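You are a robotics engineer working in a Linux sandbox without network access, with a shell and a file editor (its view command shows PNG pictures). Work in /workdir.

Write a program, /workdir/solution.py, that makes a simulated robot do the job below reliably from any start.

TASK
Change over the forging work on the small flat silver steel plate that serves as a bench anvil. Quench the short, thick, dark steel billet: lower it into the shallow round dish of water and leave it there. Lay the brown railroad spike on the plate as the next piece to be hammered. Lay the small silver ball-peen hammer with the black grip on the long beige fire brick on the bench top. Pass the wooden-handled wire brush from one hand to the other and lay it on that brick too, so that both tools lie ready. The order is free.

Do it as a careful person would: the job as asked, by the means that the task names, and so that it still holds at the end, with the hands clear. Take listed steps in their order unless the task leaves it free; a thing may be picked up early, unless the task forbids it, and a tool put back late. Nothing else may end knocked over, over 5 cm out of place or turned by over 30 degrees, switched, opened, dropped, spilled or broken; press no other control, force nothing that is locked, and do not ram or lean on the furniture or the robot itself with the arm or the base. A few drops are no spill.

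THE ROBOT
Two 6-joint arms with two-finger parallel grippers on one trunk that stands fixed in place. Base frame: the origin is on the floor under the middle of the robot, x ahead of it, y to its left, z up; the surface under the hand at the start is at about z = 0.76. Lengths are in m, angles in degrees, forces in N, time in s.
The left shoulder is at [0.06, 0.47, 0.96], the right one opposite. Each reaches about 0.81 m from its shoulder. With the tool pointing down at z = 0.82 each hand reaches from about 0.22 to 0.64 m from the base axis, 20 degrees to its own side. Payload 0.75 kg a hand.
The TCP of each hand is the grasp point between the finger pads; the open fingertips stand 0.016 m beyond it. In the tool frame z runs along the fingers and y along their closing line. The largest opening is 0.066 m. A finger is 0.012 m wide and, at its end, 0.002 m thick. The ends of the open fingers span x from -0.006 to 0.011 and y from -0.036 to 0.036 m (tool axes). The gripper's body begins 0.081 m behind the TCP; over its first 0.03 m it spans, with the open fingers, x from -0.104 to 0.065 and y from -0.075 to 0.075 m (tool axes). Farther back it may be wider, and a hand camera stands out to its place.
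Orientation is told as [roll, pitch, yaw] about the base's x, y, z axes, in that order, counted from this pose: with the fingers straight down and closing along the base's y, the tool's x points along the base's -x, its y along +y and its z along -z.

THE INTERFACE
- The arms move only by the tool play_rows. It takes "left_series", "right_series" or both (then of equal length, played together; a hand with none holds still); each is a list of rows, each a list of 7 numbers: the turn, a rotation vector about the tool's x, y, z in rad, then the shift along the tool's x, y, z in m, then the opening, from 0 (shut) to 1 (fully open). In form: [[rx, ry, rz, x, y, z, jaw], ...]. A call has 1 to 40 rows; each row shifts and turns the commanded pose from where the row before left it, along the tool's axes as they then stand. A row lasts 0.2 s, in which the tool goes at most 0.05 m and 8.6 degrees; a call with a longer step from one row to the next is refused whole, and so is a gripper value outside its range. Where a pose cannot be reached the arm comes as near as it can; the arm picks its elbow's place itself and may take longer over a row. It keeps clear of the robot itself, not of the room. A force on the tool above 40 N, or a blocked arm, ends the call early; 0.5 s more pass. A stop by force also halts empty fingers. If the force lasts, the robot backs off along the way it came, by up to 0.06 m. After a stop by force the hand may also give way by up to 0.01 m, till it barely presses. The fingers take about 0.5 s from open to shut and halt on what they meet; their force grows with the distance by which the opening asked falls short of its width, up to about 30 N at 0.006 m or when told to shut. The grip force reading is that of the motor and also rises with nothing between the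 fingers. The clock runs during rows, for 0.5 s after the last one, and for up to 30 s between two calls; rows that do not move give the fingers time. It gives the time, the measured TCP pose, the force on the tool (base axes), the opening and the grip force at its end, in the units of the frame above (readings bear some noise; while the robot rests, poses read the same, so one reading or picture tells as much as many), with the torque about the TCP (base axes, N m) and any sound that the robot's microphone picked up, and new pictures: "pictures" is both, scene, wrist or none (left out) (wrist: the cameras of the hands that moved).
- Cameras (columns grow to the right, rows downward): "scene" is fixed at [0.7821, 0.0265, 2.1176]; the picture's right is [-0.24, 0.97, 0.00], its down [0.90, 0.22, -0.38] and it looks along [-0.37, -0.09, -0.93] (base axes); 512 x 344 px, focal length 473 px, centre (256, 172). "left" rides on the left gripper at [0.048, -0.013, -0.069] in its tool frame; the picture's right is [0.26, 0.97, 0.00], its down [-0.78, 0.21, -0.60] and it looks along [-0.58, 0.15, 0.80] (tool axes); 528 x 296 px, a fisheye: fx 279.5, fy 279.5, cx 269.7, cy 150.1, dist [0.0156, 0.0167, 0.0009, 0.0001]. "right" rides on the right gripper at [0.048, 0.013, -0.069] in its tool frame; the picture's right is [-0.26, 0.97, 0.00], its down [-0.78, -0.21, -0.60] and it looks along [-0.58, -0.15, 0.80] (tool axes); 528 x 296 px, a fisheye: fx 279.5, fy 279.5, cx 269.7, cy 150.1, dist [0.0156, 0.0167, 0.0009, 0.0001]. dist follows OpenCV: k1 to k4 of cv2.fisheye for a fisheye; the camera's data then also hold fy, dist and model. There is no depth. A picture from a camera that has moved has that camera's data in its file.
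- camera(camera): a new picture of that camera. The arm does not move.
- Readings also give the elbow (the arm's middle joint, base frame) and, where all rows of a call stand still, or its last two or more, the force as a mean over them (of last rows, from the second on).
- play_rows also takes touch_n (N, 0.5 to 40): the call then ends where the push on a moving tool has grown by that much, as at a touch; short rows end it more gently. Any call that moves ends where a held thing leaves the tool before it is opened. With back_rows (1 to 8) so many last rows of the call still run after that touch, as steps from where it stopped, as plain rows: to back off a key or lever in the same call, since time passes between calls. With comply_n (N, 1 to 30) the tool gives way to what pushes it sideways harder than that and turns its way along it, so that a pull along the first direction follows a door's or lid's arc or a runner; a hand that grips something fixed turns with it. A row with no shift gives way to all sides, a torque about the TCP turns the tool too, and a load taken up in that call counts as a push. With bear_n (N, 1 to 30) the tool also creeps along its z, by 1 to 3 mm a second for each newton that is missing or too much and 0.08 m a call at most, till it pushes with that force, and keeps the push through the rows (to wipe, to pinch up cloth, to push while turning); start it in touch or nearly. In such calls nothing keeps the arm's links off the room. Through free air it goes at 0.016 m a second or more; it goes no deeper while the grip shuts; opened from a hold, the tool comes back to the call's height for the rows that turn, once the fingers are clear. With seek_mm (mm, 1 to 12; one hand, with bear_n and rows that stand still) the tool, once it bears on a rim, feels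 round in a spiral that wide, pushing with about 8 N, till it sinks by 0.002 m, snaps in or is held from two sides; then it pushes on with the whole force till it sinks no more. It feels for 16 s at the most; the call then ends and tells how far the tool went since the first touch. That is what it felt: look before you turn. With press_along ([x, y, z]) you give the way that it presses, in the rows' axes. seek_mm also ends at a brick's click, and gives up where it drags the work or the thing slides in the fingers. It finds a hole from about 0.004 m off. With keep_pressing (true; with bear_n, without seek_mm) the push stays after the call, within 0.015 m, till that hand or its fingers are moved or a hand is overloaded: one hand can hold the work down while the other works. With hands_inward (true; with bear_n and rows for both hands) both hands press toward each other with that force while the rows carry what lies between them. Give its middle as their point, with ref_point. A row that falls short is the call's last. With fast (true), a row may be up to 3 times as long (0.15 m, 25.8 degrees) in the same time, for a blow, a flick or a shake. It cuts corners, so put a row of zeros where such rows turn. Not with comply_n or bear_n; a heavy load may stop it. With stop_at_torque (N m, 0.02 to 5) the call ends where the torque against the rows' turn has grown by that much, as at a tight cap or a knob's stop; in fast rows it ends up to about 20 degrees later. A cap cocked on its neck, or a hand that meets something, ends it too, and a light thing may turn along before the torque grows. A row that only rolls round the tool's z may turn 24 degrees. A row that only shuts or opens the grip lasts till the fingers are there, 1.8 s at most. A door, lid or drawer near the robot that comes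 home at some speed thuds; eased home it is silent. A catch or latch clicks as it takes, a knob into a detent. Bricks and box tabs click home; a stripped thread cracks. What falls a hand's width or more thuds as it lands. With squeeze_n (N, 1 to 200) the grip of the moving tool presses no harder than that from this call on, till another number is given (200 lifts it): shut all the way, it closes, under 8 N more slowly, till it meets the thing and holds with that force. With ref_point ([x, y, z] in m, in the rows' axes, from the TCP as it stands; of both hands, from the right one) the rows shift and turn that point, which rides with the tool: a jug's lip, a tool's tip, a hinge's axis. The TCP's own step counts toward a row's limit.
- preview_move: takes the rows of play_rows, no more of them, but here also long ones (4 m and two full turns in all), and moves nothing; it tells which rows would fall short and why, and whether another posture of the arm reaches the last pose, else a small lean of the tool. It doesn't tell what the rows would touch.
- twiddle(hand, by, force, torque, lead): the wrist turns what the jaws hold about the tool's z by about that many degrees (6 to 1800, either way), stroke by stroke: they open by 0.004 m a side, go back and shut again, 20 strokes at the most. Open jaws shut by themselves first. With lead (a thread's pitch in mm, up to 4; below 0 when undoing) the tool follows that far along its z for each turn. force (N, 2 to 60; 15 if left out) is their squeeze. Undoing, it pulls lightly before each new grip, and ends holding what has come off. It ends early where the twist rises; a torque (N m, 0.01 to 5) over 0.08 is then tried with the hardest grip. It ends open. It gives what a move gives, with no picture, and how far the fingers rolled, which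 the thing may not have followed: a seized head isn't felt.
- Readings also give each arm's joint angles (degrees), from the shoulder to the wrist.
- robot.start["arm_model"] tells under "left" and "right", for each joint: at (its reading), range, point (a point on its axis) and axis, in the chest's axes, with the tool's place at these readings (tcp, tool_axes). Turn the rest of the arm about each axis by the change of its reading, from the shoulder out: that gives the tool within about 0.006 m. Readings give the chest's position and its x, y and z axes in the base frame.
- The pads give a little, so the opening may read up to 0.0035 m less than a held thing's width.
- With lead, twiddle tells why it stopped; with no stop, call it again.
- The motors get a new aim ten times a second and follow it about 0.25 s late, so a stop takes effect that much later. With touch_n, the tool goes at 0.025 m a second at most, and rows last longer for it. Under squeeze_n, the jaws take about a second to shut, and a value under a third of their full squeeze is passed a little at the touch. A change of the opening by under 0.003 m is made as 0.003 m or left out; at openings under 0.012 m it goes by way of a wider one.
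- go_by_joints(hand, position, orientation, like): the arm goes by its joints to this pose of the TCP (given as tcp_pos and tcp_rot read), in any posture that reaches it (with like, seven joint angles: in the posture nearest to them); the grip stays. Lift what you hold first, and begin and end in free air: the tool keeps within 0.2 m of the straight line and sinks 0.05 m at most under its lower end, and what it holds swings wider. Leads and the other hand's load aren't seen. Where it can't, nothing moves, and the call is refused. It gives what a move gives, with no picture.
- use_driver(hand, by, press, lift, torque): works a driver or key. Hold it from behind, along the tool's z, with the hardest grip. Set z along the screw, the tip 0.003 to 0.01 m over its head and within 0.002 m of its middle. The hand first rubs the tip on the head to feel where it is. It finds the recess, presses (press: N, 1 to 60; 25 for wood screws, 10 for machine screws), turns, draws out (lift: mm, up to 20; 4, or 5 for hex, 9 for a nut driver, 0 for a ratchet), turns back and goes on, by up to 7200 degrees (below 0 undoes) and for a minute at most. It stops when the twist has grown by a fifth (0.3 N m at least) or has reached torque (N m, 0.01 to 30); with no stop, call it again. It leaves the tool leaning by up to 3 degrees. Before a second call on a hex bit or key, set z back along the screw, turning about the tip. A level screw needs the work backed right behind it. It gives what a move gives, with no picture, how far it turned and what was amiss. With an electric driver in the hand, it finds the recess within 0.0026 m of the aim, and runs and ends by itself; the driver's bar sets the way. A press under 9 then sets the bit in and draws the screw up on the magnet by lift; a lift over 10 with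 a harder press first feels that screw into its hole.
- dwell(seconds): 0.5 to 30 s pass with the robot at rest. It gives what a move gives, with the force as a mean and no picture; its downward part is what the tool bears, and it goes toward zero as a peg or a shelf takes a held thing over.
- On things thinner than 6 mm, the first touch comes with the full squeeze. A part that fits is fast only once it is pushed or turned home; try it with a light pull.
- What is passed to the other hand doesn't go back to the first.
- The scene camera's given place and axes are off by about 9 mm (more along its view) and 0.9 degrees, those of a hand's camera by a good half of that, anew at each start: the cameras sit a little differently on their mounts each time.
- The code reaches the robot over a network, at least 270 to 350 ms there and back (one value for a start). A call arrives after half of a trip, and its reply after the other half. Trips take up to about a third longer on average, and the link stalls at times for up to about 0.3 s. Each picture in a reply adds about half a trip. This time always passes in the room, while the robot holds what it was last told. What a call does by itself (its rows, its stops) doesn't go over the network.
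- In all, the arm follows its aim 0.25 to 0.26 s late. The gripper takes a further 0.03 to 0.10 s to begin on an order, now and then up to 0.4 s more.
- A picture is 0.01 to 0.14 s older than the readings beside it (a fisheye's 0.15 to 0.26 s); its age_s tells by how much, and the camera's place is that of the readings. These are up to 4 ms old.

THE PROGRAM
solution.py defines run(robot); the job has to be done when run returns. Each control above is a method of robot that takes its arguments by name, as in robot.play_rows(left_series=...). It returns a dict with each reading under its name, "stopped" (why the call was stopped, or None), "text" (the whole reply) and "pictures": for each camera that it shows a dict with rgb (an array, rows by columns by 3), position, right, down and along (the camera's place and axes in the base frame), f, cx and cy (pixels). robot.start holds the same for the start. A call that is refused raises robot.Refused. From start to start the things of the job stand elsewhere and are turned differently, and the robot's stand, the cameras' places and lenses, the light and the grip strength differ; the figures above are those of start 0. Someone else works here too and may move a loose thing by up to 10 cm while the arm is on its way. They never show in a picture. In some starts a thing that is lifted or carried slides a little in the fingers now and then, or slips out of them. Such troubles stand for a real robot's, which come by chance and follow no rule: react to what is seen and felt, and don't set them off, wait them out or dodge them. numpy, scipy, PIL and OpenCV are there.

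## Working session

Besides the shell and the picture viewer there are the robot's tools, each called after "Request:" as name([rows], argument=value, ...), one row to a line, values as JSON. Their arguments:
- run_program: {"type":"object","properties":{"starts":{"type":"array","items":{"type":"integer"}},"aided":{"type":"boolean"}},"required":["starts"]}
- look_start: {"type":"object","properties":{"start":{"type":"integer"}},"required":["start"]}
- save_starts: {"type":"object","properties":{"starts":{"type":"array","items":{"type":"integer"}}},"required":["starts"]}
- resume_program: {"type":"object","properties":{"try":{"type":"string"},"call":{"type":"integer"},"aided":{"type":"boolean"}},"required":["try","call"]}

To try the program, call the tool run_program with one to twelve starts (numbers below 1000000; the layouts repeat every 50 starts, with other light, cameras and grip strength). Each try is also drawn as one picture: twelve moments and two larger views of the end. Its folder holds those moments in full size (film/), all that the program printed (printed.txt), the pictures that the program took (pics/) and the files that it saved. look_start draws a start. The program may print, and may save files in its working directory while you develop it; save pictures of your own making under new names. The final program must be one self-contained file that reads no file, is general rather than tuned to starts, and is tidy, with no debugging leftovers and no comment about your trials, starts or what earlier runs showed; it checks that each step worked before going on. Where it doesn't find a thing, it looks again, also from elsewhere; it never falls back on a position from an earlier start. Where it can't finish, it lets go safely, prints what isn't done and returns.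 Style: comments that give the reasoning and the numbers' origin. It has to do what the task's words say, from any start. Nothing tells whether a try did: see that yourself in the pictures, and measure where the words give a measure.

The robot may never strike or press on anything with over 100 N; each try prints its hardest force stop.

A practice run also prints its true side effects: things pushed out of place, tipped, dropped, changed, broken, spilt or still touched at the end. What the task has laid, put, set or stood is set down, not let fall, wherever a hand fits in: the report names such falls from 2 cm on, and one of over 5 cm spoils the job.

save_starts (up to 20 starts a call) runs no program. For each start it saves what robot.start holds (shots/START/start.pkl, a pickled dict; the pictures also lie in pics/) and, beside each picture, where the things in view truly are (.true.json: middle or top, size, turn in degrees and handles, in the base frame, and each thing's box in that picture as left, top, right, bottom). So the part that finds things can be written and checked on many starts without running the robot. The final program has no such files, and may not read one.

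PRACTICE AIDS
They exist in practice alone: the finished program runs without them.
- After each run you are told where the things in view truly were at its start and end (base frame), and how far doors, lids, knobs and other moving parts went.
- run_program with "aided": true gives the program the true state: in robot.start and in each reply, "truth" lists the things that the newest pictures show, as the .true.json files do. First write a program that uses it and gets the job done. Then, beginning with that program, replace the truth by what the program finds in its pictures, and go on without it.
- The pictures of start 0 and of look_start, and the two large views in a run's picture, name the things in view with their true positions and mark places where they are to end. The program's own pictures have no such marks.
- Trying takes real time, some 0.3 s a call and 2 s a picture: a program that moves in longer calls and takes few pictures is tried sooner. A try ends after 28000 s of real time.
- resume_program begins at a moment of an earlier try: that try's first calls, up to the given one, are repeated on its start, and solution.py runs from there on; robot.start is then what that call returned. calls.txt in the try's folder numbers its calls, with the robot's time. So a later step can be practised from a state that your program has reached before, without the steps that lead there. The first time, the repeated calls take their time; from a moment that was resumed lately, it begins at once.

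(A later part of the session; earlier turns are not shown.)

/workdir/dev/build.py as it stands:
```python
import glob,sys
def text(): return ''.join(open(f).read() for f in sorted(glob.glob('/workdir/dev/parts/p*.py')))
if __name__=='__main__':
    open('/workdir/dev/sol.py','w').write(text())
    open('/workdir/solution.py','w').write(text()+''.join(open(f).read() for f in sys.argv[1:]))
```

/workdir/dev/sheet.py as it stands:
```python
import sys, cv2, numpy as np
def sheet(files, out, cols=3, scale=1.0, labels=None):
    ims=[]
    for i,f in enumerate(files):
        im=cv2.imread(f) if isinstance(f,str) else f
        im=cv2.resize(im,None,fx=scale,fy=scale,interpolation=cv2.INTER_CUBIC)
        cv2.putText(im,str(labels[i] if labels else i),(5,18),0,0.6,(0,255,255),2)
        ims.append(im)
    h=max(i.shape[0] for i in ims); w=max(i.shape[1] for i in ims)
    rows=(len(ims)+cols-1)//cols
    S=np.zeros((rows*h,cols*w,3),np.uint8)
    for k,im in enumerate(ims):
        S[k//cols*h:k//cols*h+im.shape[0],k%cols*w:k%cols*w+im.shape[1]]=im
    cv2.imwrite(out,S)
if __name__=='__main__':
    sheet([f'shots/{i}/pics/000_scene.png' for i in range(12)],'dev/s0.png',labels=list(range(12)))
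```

```bash
cd /workdir/dev && cat parts/p7_plan.py
```

```text
# ------------------------------------------------------------------ planning
#
# Each choice (grip, place, viewpoint) is the cheapest of a list. A cost of 1 is about one mild drawback.

CARRY_ROOM = 22 * MM  # under whatever moves over the bench; a moving arm strays by 10 mm
PASS_LEAN = 35 * DEG  # facing each other at this lean, two hands fit on the brush's head with 25 mm between
PASS_GRIPS = ((5 * MM, 0), (100 * MM, np.pi))  # x and facing: either end of the head's flat sides


def over(value, limit, unit):
    return (max(value - limit, 0) / unit) ** 2


def grip_pose(shape, x, facing, lean):
    """The hand's pose as seen from a thing. The fingertips' corners are 16 mm past the TCP, 11 mm beside it."""
    return pose_at(x, 0, shape.tips + 16 * MM * np.cos(lean) + 11 * MM * abs(np.sin(lean)), facing, lean)


class Planner:
    def __init__(self, cell):
        self.cell, self.map = cell, cell.map

    def obstacles(self, balls, skip=()):
        """For each known thing: how far the balls' centres are beside it and above it."""
        for name, (shape, pose) in self.cell.things().items():
            if name not in skip and np.linalg.norm(balls[:, :2] - pose[:2], axis=1).min() < shape.radius + 0.07:
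                yield name, shape.outside(pose, balls[:, :3]), to_local(pose, balls[:, :3])[:, 2] - shape.top

    def gap(self, balls, skip):
        """Least distance from the balls to the things, and to the robot's stand behind the bench."""
        gaps = [np.hypot(np.maximum(balls[:, 0] - 0.15, 0), np.maximum(balls[:, 2] - 0.84, 0))]
        for name, beside, above in self.obstacles(balls, skip):
            if name == "dish":  # hollow: its wall slopes in by 15 mm on the way down
                beside = np.maximum(beside, -beside - 5 * MM + 0.4 * np.minimum(above, 0))
            gaps.append(np.hypot(np.maximum(beside, 0), np.maximum(above, 0)) + np.minimum(np.maximum(beside, above), 0))
        return (np.array(gaps) - balls[:, 3]).min()

    def crowding(self, balls, skip):
        gap = self.gap(balls, skip)
        return np.inf if gap < -2 * MM else over(-gap, -10 * MM, 5 * MM)

    def strain(self, arm, pose):
        """Cost of the arm's posture. With the elbow under 45 degrees, its friction reads as 40 N and stops the arm."""
        q = arm.solve(pose)
        if q is None or min(*(q - arm.chain.low), *(arm.chain.high - q)) < 10 * DEG or q[2] < 33 * DEG:
            return np.inf
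        return over(-q[2], -56 * DEG, 9 * DEG) + over(q[2], 145 * DEG, 12 * DEG) + over(abs(q[5]), 110 * DEG, 35 * DEG)

    def hand_cost(self, arm, pose, opening, skip=()):
        cost = self.strain(arm, pose)
        if cost < np.inf:
            balls, others = hand_balls(pose, opening), self.map.arm_balls(self.cell.reply, self.cell.other(arm).hand)
            apart = np.linalg.norm(balls[:, None, :3] - others[:, :3], axis=-1) - balls[:, 3:] - others[:, 3]
            # Tall cans stand on the bench beyond the left shoulder.
            sideways = np.where(balls[:, 0] > 0.2, balls[:, 1] + balls[:, 3], 0).max()
            cost += self.crowding(balls, skip) + over(-apart.min(), -15 * MM, 8 * MM) + over(sideways, 0.49, 0.04)
        return cost

    def work_cost(self, arm, shape, pose, grip, skip, room=JAW_ROOM):
        """Cost of holding a thing at a pose, and of getting there from above."""
        hand = compose(pose, grip)
        cost = self.strain(arm, hand + pose_at(z=0.06))
        return cost if cost == np.inf else cost + self.hand_cost(arm, hand, shape.width + 2 * room, skip)

    def safe_height(self, arm, target):
        """TCP height at which the hand and its load clear everything on their way to a pose."""
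        height, skip = 0, [arm.load.name] if arm.load else []
        for pose in [arm.goal, *arm.chain.path(arm.goal, target, 0.02)]:
            balls = hand_balls(pose, arm.width())
            if arm.load:
                balls = np.vstack([balls, arm.load.shape.footprint(arm.load_pose(pose))])
            lowest = (balls[:, 2] - balls[:, 3]).min() - BENCH_Z
            for _, beside, above in self.obstacles(balls, skip):
                lowest = np.min(above - balls[:, 3], where=beside - balls[:, 3] < 20 * MM, initial=lowest)
            height = max(height, pose[2] - lowest + CARRY_ROOM)
        return height

    def viewpoint(self, arm, point, yaw, distance):
        """A hand pose, facing about `yaw`, whose camera sees a point through the gap between the fingers."""
        sight = self.map.mounts[arm.hand][0] * TOOL + distance * np.array([np.sin(28 * DEG), 0, -np.cos(28 * DEG)])
        options = []
        for swing, lean in product((0, 20, -20, 45, -45, 80, -80), (0, -12, 12, 24, 36)):
            pose = pose_at(yaw=yaw + swing * DEG, pitch=lean * DEG)
            pose[:3] = point - to_base(pose, sight)
            options.append((self.hand_cost(arm, pose, FULL_OPEN) + (swing / 25) ** 2 + (lean / 25) ** 2, pose))
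        cost, pose = min(options, key=lambda option: option[0])
        return pose if cost < 15 else None

    def stand_off(self, arm, point):
        """A pose over the bench at which the arm leaves the scene camera a view round a point."""
        camera, options = np.array(self.cell.robot.start["pictures"]["scene"]["position"]), []
        for x, y in product(np.arange(0.32, 0.55, 0.055), np.arange(-0.4, 0.41, 0.08)):
            pose = np.r_[x, y, arm.goal[2:]]
            pose[3] += arm.chain.bearing(pose) - arm.chain.bearing(arm.goal)
            cost = self.strain(arm, pose) + np.linalg.norm((pose - arm.goal)[:2]) / 0.1
            if cost < np.inf:
                balls = np.vstack([hand_balls(pose, arm.width()), arm.chain.link_balls(arm.solve(pose))])
                rays = balls[:, :3] - camera
                hidden = camera + rays * (point[2] - camera[2]) / rays[:, 2:]
                clear = (np.linalg.norm(hidden - point, axis=1) - balls[:, 3]).min()
                options.append((cost + over(-clear, -0.18, 0.03), pose))
        return min(options, key=lambda option: option[0], default=(0, arm.goal))[1]

    @staticmethod
    def grips(shape):
        """(cost, grip) across a thing at its centre of mass, since the pads hold only about 0.13 N m of twist."""
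        return [((shift / 6) ** 2 + ((lean - 8) / 30) ** 2, grip_pose(shape, shape.balance + shift * MM, facing, lean * DEG))
                for shift, facing, lean in product((0, -7, 7), (0, np.pi), (-10, 0, 10, 20, 28, 35))]

    def goal_places(self, name, shape):
        """(cost, pose) for a thing on its goal. A slight tilt brings a far place within reach."""
        holder = GOALS[name]
        if holder == "dish":
            local = [((pitch / 8) ** 2, pose_at(yaw=yaw * DEG, pitch=pitch * DEG))
                     for yaw, pitch in product(range(0, 360, 15), (0, -10, 10))]
        else:
            # Lengthwise, with the middle between the thing's centre and its centre of mass over the
            # holder's. The hammer keeps to one side with its face outward, which leaves the brush a lane.
            lanes = {"spike": [(0, 0), (3, 10), (3, -10)],
                     "hammer": [(0, 23 * np.sign(shape.points[:, 1].mean())), (9, 0)],
                     "brush": [(0.5, 31), (0.5, -31), (0, 22), (0, -22), (0, 0), (3, 37), (3, -37)]}[name]
            local = []
            for (cost, lane), ends, skew, roll in product(lanes, (0, 180), (0, -7, 7, -14, 14), (0, -6, 6, -12, 12)):
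                pose = compose(pose_at(yaw=ends * DEG, y=lane * MM * np.cos(ends * DEG)), pose_at(yaw=skew * DEG, roll=roll * DEG))
                pose = compose(pose, pose_at(x=-0.55 * shape.balance))
                local.append((cost + (skew / 7) ** 2 + (roll / 6) ** 2, pose))
        places = []
        for cost, pose in local:
            pose = compose(self.map[holder] * [1, 1, 0, 1, 0, 0], pose)
            pose[2] += BENCH_Z + FLOORS[holder] - shape.footprint(pose)[:, 2].min()
            places.append((cost + self.crowding(shape.footprint(pose), (name, holder)), pose))
        return places

    def free_places(self, name, shape, near):
        """(cost, pose) on the bare bench, between its edge and the tools at its back; the nearer a point the better."""
        places = []
        for x, y, yaw in product(np.arange(0.32, 0.58, 0.05), np.arange(-0.4, 0.41, 0.05), range(0, 360, 30)):
            pose = pose_at(x, y, BENCH_Z, yaw * DEG)
            feet = shape.footprint(pose)
            within = (np.abs(feet[:, :2] - (0.46, 0)) < (0.18, 0.44)).all()
            if within and self.cell.beneath(shape, pose) == "bench" and self.gap(feet, [name]) > 25 * MM:
                places.append((np.linalg.norm(pose[:2] - near[:2]) / 0.05, pose))
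        return places

    def best_place(self, arm, load, start, places, bound=np.inf):
        """(cost, pose) of the best of the places for a load that is now at `start`; long turns cost."""
        best = (bound, None)
        first = compose(start, load.grip)
        for cost, pose in sorted(places, key=lambda place: place[0]):
            if cost >= best[0]:
                break
            hand = compose(pose, load.grip)
            swing = wrap(hand[3] - arm.chain.bearing(hand)) - wrap(first[3] - arm.chain.bearing(first))
            cost += (swing / (130 * DEG)) ** 2
            if cost < best[0]:
                holder = self.cell.beneath(load.shape, pose)
                cost += self.work_cost(arm, load.shape, pose, load.grip, (load.name, holder if holder != "dish" else None))
            if cost < best[0]:
                best = (cost, pose)
        return best

    def pick_cost(self, arm, name, grip):
        """Cost of taking a thing where it lies, and the room to leave beside it."""
        shape, pose = self.map.shapes[name], self.map[name]
        holder = self.cell.beneath(shape, pose)
        skip = (name, holder if holder != "dish" else None)
        return min((self.work_cost(arm, shape, pose, grip, skip, room) + extra, room)
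                   for room, extra in ((JAW_ROOM, 0), (5 * MM, 1.5)))

    def best_pick(self, name, arms, places):
        """(cost, arm, grip, room) for taking a thing to one of the places with one hand."""
        shape, best = self.map.shapes[name], (np.inf, None, None, None)
        picks = []
        for arm, (cost, grip) in product(arms, self.grips(shape)):
            extra, room = self.pick_cost(arm, name, grip)
            picks.append((cost + extra, arm, grip, room))
        for cost, arm, grip, room in sorted(picks, key=lambda pick: pick[0]):
            if cost < best[0]:
                extra, place = self.best_place(arm, Load(name, shape, grip), self.map[name], places, min(best[0], 40) - cost)
                if place is not None:
                    best = (cost + extra, arm, grip, room)
        return best

    def passing_places(self, shape, grip):
        """(cost, pose) of the brush between the arms, the giver facing right, low over the bare bench."""
        places = []
        for x, y, skew in product((0.3, 0.33, 0.36, 0.39), (-0.09, -0.03, 0.03), (0, -15, 15)):
            pose = compose(pose_at(x, y, BENCH_Z, (skew - 90) * DEG - grip[3]), pose_at(x=-0.05))
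            lift = max([0] + [-np.min(above, where=beside < 20 * MM, initial=0)
                              for _, beside, above in self.obstacles(shape.footprint(pose), ["brush"])])
            pose[2] += lift + 30 * MM
            places.append((lift / 0.02 + (skew / 15) ** 2 + over(-x, -0.36, 0.04) + ((y + 0.03) / 0.08) ** 2, pose))
        return places

    def best_pass(self, giver, taker):
        """(cost, arm, grip, room) for taking the brush so that the other hand can take it on to the brick."""
        shape, options = self.map.shapes["brush"], []
        places = self.goal_places("brush", shape)
        grips = [grip_pose(shape, x, facing, PASS_LEAN) for x, facing in PASS_GRIPS]
        for grip, onward in (grips, grips[::-1]):
            cost, room = self.pick_cost(giver, "brush", grip)
            there, place = self.best_place(giver, Load("brush", shape, grip), self.map["brush"], self.passing_places(shape, grip))
            if place is not None:
                cost += self.best_place(taker, Load("brush", shape, onward), place, places)[0]
            options.append((cost + there, giver, grip, room))
        return min(options, key=lambda option: option[0])
```

```bash
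cd /workdir/dev && cat parts/p8_job.py
```

```text
# ----------------------------------------------------------------------- job

AWKWARD = 14  # from this cost on, a thing is first moved to where it is easier to take
TRIES = 7     # for each thing


class Job:
    def __init__(self, robot):
        self.cell = Cell(robot)
        self.map, self.plan = self.cell.map, Planner(self.cell)
        self.left, self.right = self.cell.arms
        self.calibrated = set()
        self.laid = set()     # things that were set down on their goals and not touched since
        self.relayed = set()  # things that were set down within easier reach and not lost since
        self.passed = False   # whether the brush has gone from the left hand to the right

    # ---- moving

    def travel(self, arm, target, opening=None, descend=True):
        """Up if need be, across clear of everything while the jaws get ready, and down to a pose."""
        height = self.plan.safe_height(arm, target)
        if height > arm.pose()[2] + 3 * MM:
            arm.move(arm.goal + pose_at(z=max(height - arm.goal[2], 0)), GENTLE if arm.load else STEADY)
            arm.settle(8 * MM)
        arm.opening = opening or arm.opening
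        arm.move(target + pose_at(z=max(height - target[2], 0)), STEADY if arm.load else BRISK)
        if descend and height > target[2]:
            arm.move(target, GENTLE)

    def park(self, arm):
        if np.linalg.norm((arm.goal - arm.rest_pose)[:3]) > 0.02:
            self.travel(arm, arm.rest_pose, FULL_OPEN)

    # ---- looking

    def look_from(self, arm, point, yaw, distance):
        """The hand camera's picture of a point, as a list; empty if the arm can't get a view of it."""
        self.park(self.cell.other(arm))
        pose = self.plan.viewpoint(arm, point, yaw, distance)
        if pose is None:
            return []
        self.travel(arm, pose, FULL_OPEN)
        return self.cell.views(arm.hand)

    def calibrate(self, arm):
        """Three views of the things from different sides give the arm's joint offsets."""
        if arm not in self.calibrated and self.map.shapes:
            spots = np.array([self.map[name][:3] for name in self.map.shapes])
            own = spots[np.argsort(np.linalg.norm(spots - arm.chain.shoulder, axis=1))[:4]]
            point = (own.mean(0) + spots.mean(0)) / 2
            for swing in (-45, 0, 45):
                self.cell.refine(self.look_from(arm, point, arm.chain.bearing(point) + swing * DEG, 0.34))
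            self.calibrated.add(arm)

    def look_for(self, name, spot):
        """Look for a thing round a spot with the nearer hand's camera; tells whether it was found."""
        arm, point = self.left if spot[1] > 0 else self.right, np.r_[spot[:2], BENCH_Z]
        self.calibrate(arm)
        views = self.look_from(arm, point, arm.chain.bearing(point), 0.3)
        found = bool(views) and self.cell.search(name, views, point[:2] + [[-SHIFT], [SHIFT]])
        self.cell.refine(views)
        return found

    def survey(self):
        """With the hands out of the way, find everything; what is missing is looked for from close by."""
        self.cell.take_stock(self.cell.views("scene"))
        for name in sorted(self.cell.expected - set(self.map.shapes)):
            if not self.look_for(name, self.map[name]):
                self.cell.expected.remove(name)

    def find(self, name):
        """Comb the bench for a thing that the survey hasn't shown."""
        spots = [(x, y) for y in (0.36, 0.12, -0.12, -0.36) for x in (0.33, 0.56)]
        if name not in self.map.shapes and not any(self.look_for(name, spot) for spot in spots):
            raise Trouble(f"the {name} isn't to be seen")

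    # ---- taking

    def choose(self, name):
        """(arm, grip, room, places): how to take a thing, and where to if not straight to its goal."""
        shape = self.map.shapes[name]
        arms = [self.right] if name == "brush" and self.passed else self.cell.arms
        if name == "brush" and not self.passed:
            cost, *pick = self.plan.best_pass(self.left, self.right)
            worker = self.left
        else:
            cost, *pick = self.plan.best_pick(name, arms, self.plan.goal_places(name, shape))
            worker = min(arms, key=lambda arm: np.linalg.norm(self.map[GOALS[name]][:3] - arm.chain.shoulder))
        if cost == np.inf or (cost > AWKWARD and name not in self.relayed):
            places = self.plan.free_places(name, shape, worker.chain.shoulder * [1, 0.6, 1] + [0.3, 0, 0])
            detour, *relay = self.plan.best_pick(name, arms, places)
            if detour < np.inf:
                return *relay, places
        if cost == np.inf:
            raise Trouble(f"no way was found to take the {name}")
        return *pick, None

    def lies_as_planned(self, arm, name, grip):
        """Take a close look, for the last millimetres and in case the thing has been moved."""
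        shape, planned = self.map.shapes[name], self.map[name]
        middle = to_base(planned, np.array([grip[0] / 2, 0, shape.top]))
        views = self.look_from(arm, middle, planned[3] + grip[3], 0.14 + 0.85 * shape.radius)
        if not self.cell.follow(name, views or self.cell.views("scene")):
            raise Trouble(f"the {name} isn't where it was")
        self.cell.refine(views)
        shift = relative(planned, self.map[name])
        return self.map.shapes[name] is shape and np.linalg.norm(shift[:4] * [1, 1, 1, 0.1]) < 15 * MM

    def pick(self, name):
        """Take a thing; gives the arm that holds it and the places that it was taken for."""
        second_look = False
        for _ in range(5):
            arm, grip, room, places = self.choose(name)
            self.calibrate(arm)
            if not self.lies_as_planned(arm, name, grip):
                second_look = False
                continue
            # Line up with the fingertips just above the thing; going on down, the lag stays the same.
            shape = self.map.shapes[name]
            self.travel(arm, compose(self.map[name], grip) + pose_at(z=shape.top - shape.tips + 5 * MM), shape.width + 2 * room)
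            arm.settle(2 * MM)
            views = self.cell.views(arm.hand)
            if second_look or not self.cell.seems_moved(name, views):
                self.grasp(arm, name, grip)
                return arm, places
            second_look = True
        raise Trouble(f"the {name} doesn't lie still")

    def grasp(self, arm, name, grip):
        shape, pose = self.map.shapes[name], self.map[name]
        self.laid.discard(name)
        arm.engaged = True
        arm.move(compose(pose, grip), GENTLE / 2)
        if arm.settle(2 * MM) > 6 * MM:
            raise Trouble(f"the fingers don't get round the {name}")
        arm.set_jaws(0)
        if abs(arm.width() - shape.width) > 6 * MM:
            raise Trouble(f"the fingers haven't closed on the {name}")
        # The pads have centred and squared the thing; the rest of the grip is as the hand got to it.
        reached = relative(pose, arm.pose())
        arm.load = Load(name, shape, pose_at(reached[0], 0, reached[2], grip[3], *reached[4:]))
        self.cell.forget(name)
        self.cell.expected.discard(name)
        self.relayed.discard(name)

    # ---- passing on and setting down

    def bring(self, arm, places):
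        """Carry the load to above the best of the places; gives that place."""
        place = self.plan.best_place(arm, arm.load, arm.load_pose(), places)[1]
        if place is None:
            raise Trouble(f"there is no place for the {arm.load.name} within reach")
        self.travel(arm, compose(place, arm.load.grip) + pose_at(z=0.02), descend=False)
        return place

    def set_down(self, arm, place, floor, highest=0.018):
        """Let go only once the load is felt to rest, and at about the height of that floor."""
        load, hand = arm.load, compose(place, arm.load.grip)
        arm.move(hand + pose_at(z=0.02), GENTLE)
        arm.settle(2.5 * MM)
        if not -0.012 < arm.land(hand[2]) < highest:
            raise Trouble(f"the {load.name} doesn't come to rest on the {floor}")
        pose = arm.load_pose()
        self.cell.note(load.name, load.shape, pose_at(*pose[:2], BENCH_Z + FLOORS[floor], pose[3]))
        arm.withdraw()

    def deliver(self, arm):
        """Lay the load on its goal, which may be moved while the hand is on its way."""
        name, shape, _ = arm.load
        holder, second_look = GOALS[name], False
        for _ in range(4):
            planned = self.map[holder]
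            place = self.bring(arm, self.plan.goal_places(name, shape))
            views = self.cell.views(arm.hand, "scene")
            if second_look or not self.cell.seems_moved(holder, views):
                self.cell.refine(views)
                self.set_down(arm, compose(self.map[holder], relative(planned, place)), holder)
                self.laid.add(name)
                return
            self.travel(arm, self.plan.stand_off(arm, planned[:3]), descend=False)
            self.cell.take_stock(self.cell.views("scene"))
            if holder not in self.map.shapes:
                break
            second_look = np.linalg.norm((self.map[holder] - planned)[:2]) < 10 * MM
        raise Trouble(f"the {holder} isn't where it was")

    def hand_over(self, giver, taker):
        """Pass the brush in the air: the giver lets go only once the taker's fingers are felt to hold it."""
        name, shape, held = giver.load
        giver.move(compose(self.bring(giver, self.plan.passing_places(shape, held)), held), GENTLE)
        giver.settle(3 * MM)
        x, facing = max(PASS_GRIPS, key=lambda other: abs(other[0] - held[0]))
        grip = grip_pose(shape, x, facing, PASS_LEAN)
        self.travel(taker, compose(compose(giver.load_pose(), grip), pose_at(-0.03, 0, 0.11, pitch=-10 * DEG)))
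        self.cell.check_load(giver, self.cell.views(taker.hand, "scene", show_load=True))
        taker.opening, taker.engaged = shape.width + 3 * JAW_ROOM, True
        for height, step in ((0.03, GENTLE), (0, GENTLE / 2)):
            taker.move(compose(giver.load_pose(), grip) + pose_at(z=height), step)
            taker.settle(2 * MM)
        taker.set_jaws(0)
        if abs(taker.width() - shape.width) > 4 * MM:
            raise Trouble("the second hand hasn't closed on the brush")
        reached = relative(giver.load_pose(), taker.pose())
        taker.load, giver.load = Load(name, shape, pose_at(reached[0], 0, reached[2], facing, *reached[4:])), None
        giver.set_jaws(shape.width + 3 * JAW_ROOM)
        self.passed = True
        giver.move(compose(giver.goal, pose_at(z=0.09)), GENTLE)
        giver.engaged = False
        self.park(giver)

    def transfer(self, name):
        if name == "brush":
            self.calibrate(self.right)
        arm, places = self.pick(name)
        if places:
            self.set_down(arm, self.bring(arm, places), "bench")
            self.relayed.add(name)
        elif name == "brush" and not self.passed:
            self.hand_over(arm, self.right)
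            self.deliver(self.right)
        else:
            self.deliver(arm)

    def clear_hands(self):
        """Empty hands rise, a load left over from trouble is set down on the bare bench, and both arms park."""
        for arm in sorted(self.cell.arms, key=lambda arm: bool(arm.load)):
            if arm.load:
                places = self.plan.free_places(arm.load.name, arm.load.shape, arm.pose())
                self.set_down(arm, self.bring(arm, places), "bench", highest=np.inf)
            elif arm.engaged:
                arm.withdraw()
            self.park(arm)

    # ---- the whole

    def in_place(self, name):
        """Whether a thing was set down on its goal and is seen to lie well within it."""
        if name not in self.laid or name not in self.map.shapes:
            return False
        shape, pose = self.map.shapes[name], self.map[name]
        points = shape.footprint(pose)[:, :3] if name == "billet" else [pose[:3], shape.centre(pose)]
        return self.cell.depth_in(GOALS[name], points) > 6 * MM

    def next_step(self, tries):
        things = self.cell.things()
        plate_taken = "billet" in things and self.cell.beneath(*things["billet"]) == "plate"
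        return next((name for name in GOALS if not self.in_place(name) and tries[name] < TRIES
                     and not (name == "spike" and plate_taken)), None)

    def run(self):
        """Look, do the next open step, and look again, till all is seen in place or the tries are spent."""
        tries = dict.fromkeys(GOALS, 0)
        for _ in range(TRIES * len(GOALS) + 5):
            try:
                self.clear_hands()
                self.survey()
                name = self.next_step(tries)
                if name is None:
                    self.clear_hands()
                    break
                tries[name] += 1
                self.find(GOALS[name])
                self.find(name)
                if not self.in_place(name):
                    self.transfer(name)
            except (Trouble, self.cell.robot.Refused) as trouble:
                print(f"Trouble: {trouble}.")
        for name in GOALS:
            if not self.in_place(name):
                print(f"Not done: the {name} isn't seen to lie on the {GOALS[name]}.")


def run(robot):
    Job(robot).run()
```

```bash
cd /workdir/dev && cat dbg.py common.py replay.py; ls; df -h /workdir | tail -1; ls ../runs | head -50
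```

```text
import pickle as _pk, time as _time, traceback as _tb
np.set_printoptions(suppress=True, linewidth=220, precision=1)
_N={'brick':'large fire brick','dish':'flux dish','plate':'steel plate','billet':'steel billet','brush':'wire brush','spike':'railroad spike','hammer':'ball-peen hammer'}
_S={}
def _p(P): return None if P is None else '['+' '.join(f'{v:.0f}' for v in np.r_[P[:3]*1000,np.degrees(P[3:])])+']'
def _f(a):
    if isinstance(a,Arm): return a.hand
    if isinstance(a,np.ndarray) and a.shape==(6,): return _p(a)
    if isinstance(a,(float,np.floating)): return f'{a:.3g}'
    if isinstance(a,Load): return f'Load({a.name},{_p(a.grip)})'
    if isinstance(a,View): return a.name
    if isinstance(a,Shape): return 'shape%d'%[k for v in SHAPES.values() for k,s in enumerate(v) if s is a][0]
    if isinstance(a,(list,tuple)): return '('+','.join(map(_f,a))+')' if len(a)<8 else f'<{len(a)}>'
    return str(a)[:40].replace('\n','')
def _say(*a): _S['trace'].append(f"{len(_S['log'])-1:3d} t{_S['log'][-1][1].get('t',0):.0f} "+' '.join(map(str,a)))
def _trace(cls,name,before=False):
    fn=getattr(cls,name)
    def w(self,*a,**k):
        if before: _say('>',name,*map(_f,a))
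        r=fn(self,*a,**k)
        if not before: _say(' ',name,*map(_f,a),'->',_f(r))
        return r
    setattr(cls,name,w)
for _n in ('survey','transfer','grasp','deliver','hand_over','look_for','set_down'): _trace(Job,_n,True)
for _c,_n in ((Planner,'best_pick'),(Planner,'best_pass'),(Arm,'land'),(Planner,'stand_off')): _trace(_c,_n)
_st=Cell.still_there; _sw=sweep
def sweep(*a): _S['sw']=r=_sw(*a); return r
def _still(self,name,views):
    k=self.map[name]; r=_st(self,name,views); f,p=_S['sw']; sh=self.share_shown(views,self.map.shapes[name],p)
    _S['still'].append((name,[v.name for v in views],f,sh,r))
    if not r or f/max(sh,.01)<CONVINCING[name]+.06: _say('  still',name,_f(views),r,f'found {f:.2f} share {sh:.2f}',_p(k),_p(p))
    return r
Cell.still_there=_still
_se=Cell.search
def _search(self,name,views,area):
    r=_se(self,name,views,area); _say('  search',name,_f(views),r,*((_f(self.map.shapes[name]),_p(self.map[name])) if r else ()),'last %.2f'%_S['sw'][0]); return r
Cell.search=_search
_sm=Cell.seems_moved
def _seems(self,name,views):
    fs=[self.map.fit(v,[name]) for v in views]; r=_sm(self,name,views)
    _say('  seems_moved',name,r,[(int(f.shown[name]),round(float(f.support[name]),2)) for f in fs]); return r
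Cell.seems_moved=_seems
_cl=Cell.check_load
def _check(self,arm,views):
    g=arm.load.grip; _cl(self,arm,views); _say('  check_load',_p(g),_p(arm.load.grip))
Cell.check_load=_check
class _Proxy:
    def __init__(s,robot): s.r=robot; s.start=robot.start; s.Refused=robot.Refused
    def __getattr__(s,n):
        fn=getattr(s.r,n)
        def w(**k):
            r=fn(**k); j=_S.get('job'); q={**r,'args':k}
            if j and r.get('pictures'): q['state']=(j.map.x.copy(),{n:_f(v) for n,v in j.map.shapes.items()},{a.hand:a.load and (a.load.name,a.load.grip) for a in j.cell.arms})
            if j: q['goal']={a.hand:a.goal.copy() for a in j.cell.arms}
            _S['log'].append((n,q))
            if r.get('stopped') and 'as was asked' not in r['stopped']: _say('STOP',r['stopped'])
            for key in r:
                if 'sound' in key or 'heard' in key: _say('SOUND',r[key])
            if j and r.get('truth'):
                for a in j.cell.arms:
                    for t in r['truth']:
                        if a.load and t['name']==_N[a.load.name]:
                            P=a.load_pose(); _say('    held',a.hand,a.load.name,_p(P),'true',t['centre'],t['yaw'],t['tilt'],t['foot_top_z'],'w',a.width())
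            return r
        return w
_print=print
def print(*a): _say('PRINT',*a); _print(*a)
def run(robot):
    _S.update(log=[('start',robot.start)],trace=[],still=[]); t0=_time.time()
    try:
        _S['job']=j=Job(_Proxy(robot)); j.run()
    except Exception: _say(_tb.format_exc()); raise
    finally:
        import resource; _say('cpu',round(_time.process_time()),'wall',round(_time.time()-t0),'MB',resource.getrusage(resource.RUSAGE_SELF).ru_maxrss//1024)
        _pk.dump(_S['log'],open('log.pkl','wb')); _pk.dump(_S['still'],open('still.pkl','wb')); open('trace.txt','w').write('\n'.join(_S['trace'])+'\n')
import sys; sys.path.insert(0,'/workdir/dev')
import build; open('/workdir/dev/sol.py','w').write(build.text())
from sol import *
import pickle,glob,time
from truth import truth,start
from sheet import sheet
np.set_printoptions(legacy="1.25",precision=1,suppress=True,linewidth=220)
NAMES={'brick':'large fire brick','dish':'flux dish','plate':'steel plate','billet':'steel billet','brush':'wire brush','spike':'railroad spike','hammer':'ball-peen hammer'}
def tpose(T,n):
    if isinstance(T,list): T={t['name']:t for t in T}
    t=T.get(NAMES[n])
    if t is None: return None
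    a=np.radians(t['yaw']); p=np.array(t['centre'][:2]); v=np.array([-np.sin(a),np.cos(a)])
    if n=='spike': p=p-0.0073*v
    if n=='hammer': p=p+0.0125*v; a+=np.pi
    return pose_at(*p,t['foot_top_z'][0] if n!='hammer' else t['centre'][2]-.01,a)
def load(d): return pickle.load(open(d+'/log.pkl','rb'))
def draw(view,fit):
    im=view.picture['rgb'][...,::-1].copy(); im=cv2.resize(im,None,fx=2,fy=2,interpolation=cv2.INTER_CUBIC)
    m=cv2.resize(view.clear,None,fx=2,fy=2)<.5; im[m]=im[m]//2+[40,0,0]
    P=fit.edges(fit.y[None])[0][0]
    for p,vo,vi in zip(P,fit.votes,fit.visible):
        if vi: cv2.circle(im,(int(p[0]*2+1),int(p[1]*2+1)),1,(0,255,0) if vo>.3 else (0,0,255),-1)
    return im
from common import *
def cell_at(L,i):
    """A Cell whose map state is that logged at picture call i."""
    class R: start=L[0][1]
    c=Cell(R); c.unused_cameras=set(); c.expected=set(SHAPES)
    r={}
    for m,q in L[:i+1]: r={**r,**q}
    x,shapes,loads=L[i][1]['state']
    c.map.x=x.copy(); c.map.shapes={n:SHAPES[n][int(v[5:])] for n,v in shapes.items()}
    c.reply=r
    for a in c.arms:
        l=loads[a.hand]
        if l: a.load=Load(l[0],SHAPES[l[0]][0],l[1])
    return c
def view_at(L,i,c=None,show_load=False):
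    c=c or cell_at(L,i)
    class R:
        @staticmethod
        def camera(camera): return L[i][1]
    c.robot=R
    return c,c.views(list(L[i][1]['pictures'])[0],show_load=show_load)[0]
def overlay(c,v,scale=2,names=None,poses=None):
    im=v.picture['rgb'][...,::-1].copy(); im=cv2.resize(im,None,fx=scale,fy=scale,interpolation=cv2.INTER_CUBIC)
    m=cv2.resize(v.clear,None,fx=scale,fy=scale)<.5; im[m]=im[m]//4*3+[60,0,0]
    items=[(s,c.map[n],(0,255,0)) for n,s in c.map.shapes.items() if not names or n in names]+(poses or [])
    for s,p,col in items:
        for q in v.project(to_base(p,s.points[::2]),v.position,v.axes):
            if np.isfinite(q).all() and abs(q).max()<3000: cv2.circle(im,(int((q[0]+.5)*scale),int((q[1]+.5)*scale)),1,col,-1)
    return im
a.png
arm1.py
base0.py
build.py
common.py
dbg.py
e1.py
e2.py
e3.py
e4.py
efit.py
errmodel.py
exp_rig.py
fing.py
fing2.py
fitbox.py
geo.py
kin.py
lib0.py
old
ortho.py
parts
replay.py
s0.png
sheet.py
show.py
sol.py
t_clear.py
t_col.py
t_dest.py
t_land.py
t_load.py
t_map.py
t_mem.py
t_plan.py
t_shape.py
t_slide.py
t_sweep.py
truth.py
/dev/vda        252G  2.5G   79G   3% /
003_start0
004_start0
005_start1
005_start2
005_start3
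005_start4
006_start12
006_start14
006_start18
006_start5
006_start7
006_start8
007_start3
008_start3
009_start3
010_start3
011_start0
011_start3
012_start1
012_start12
012_start15
012_start2
012_start23
012_start35
012_start4
012_start5
012_start7
012_start9
```

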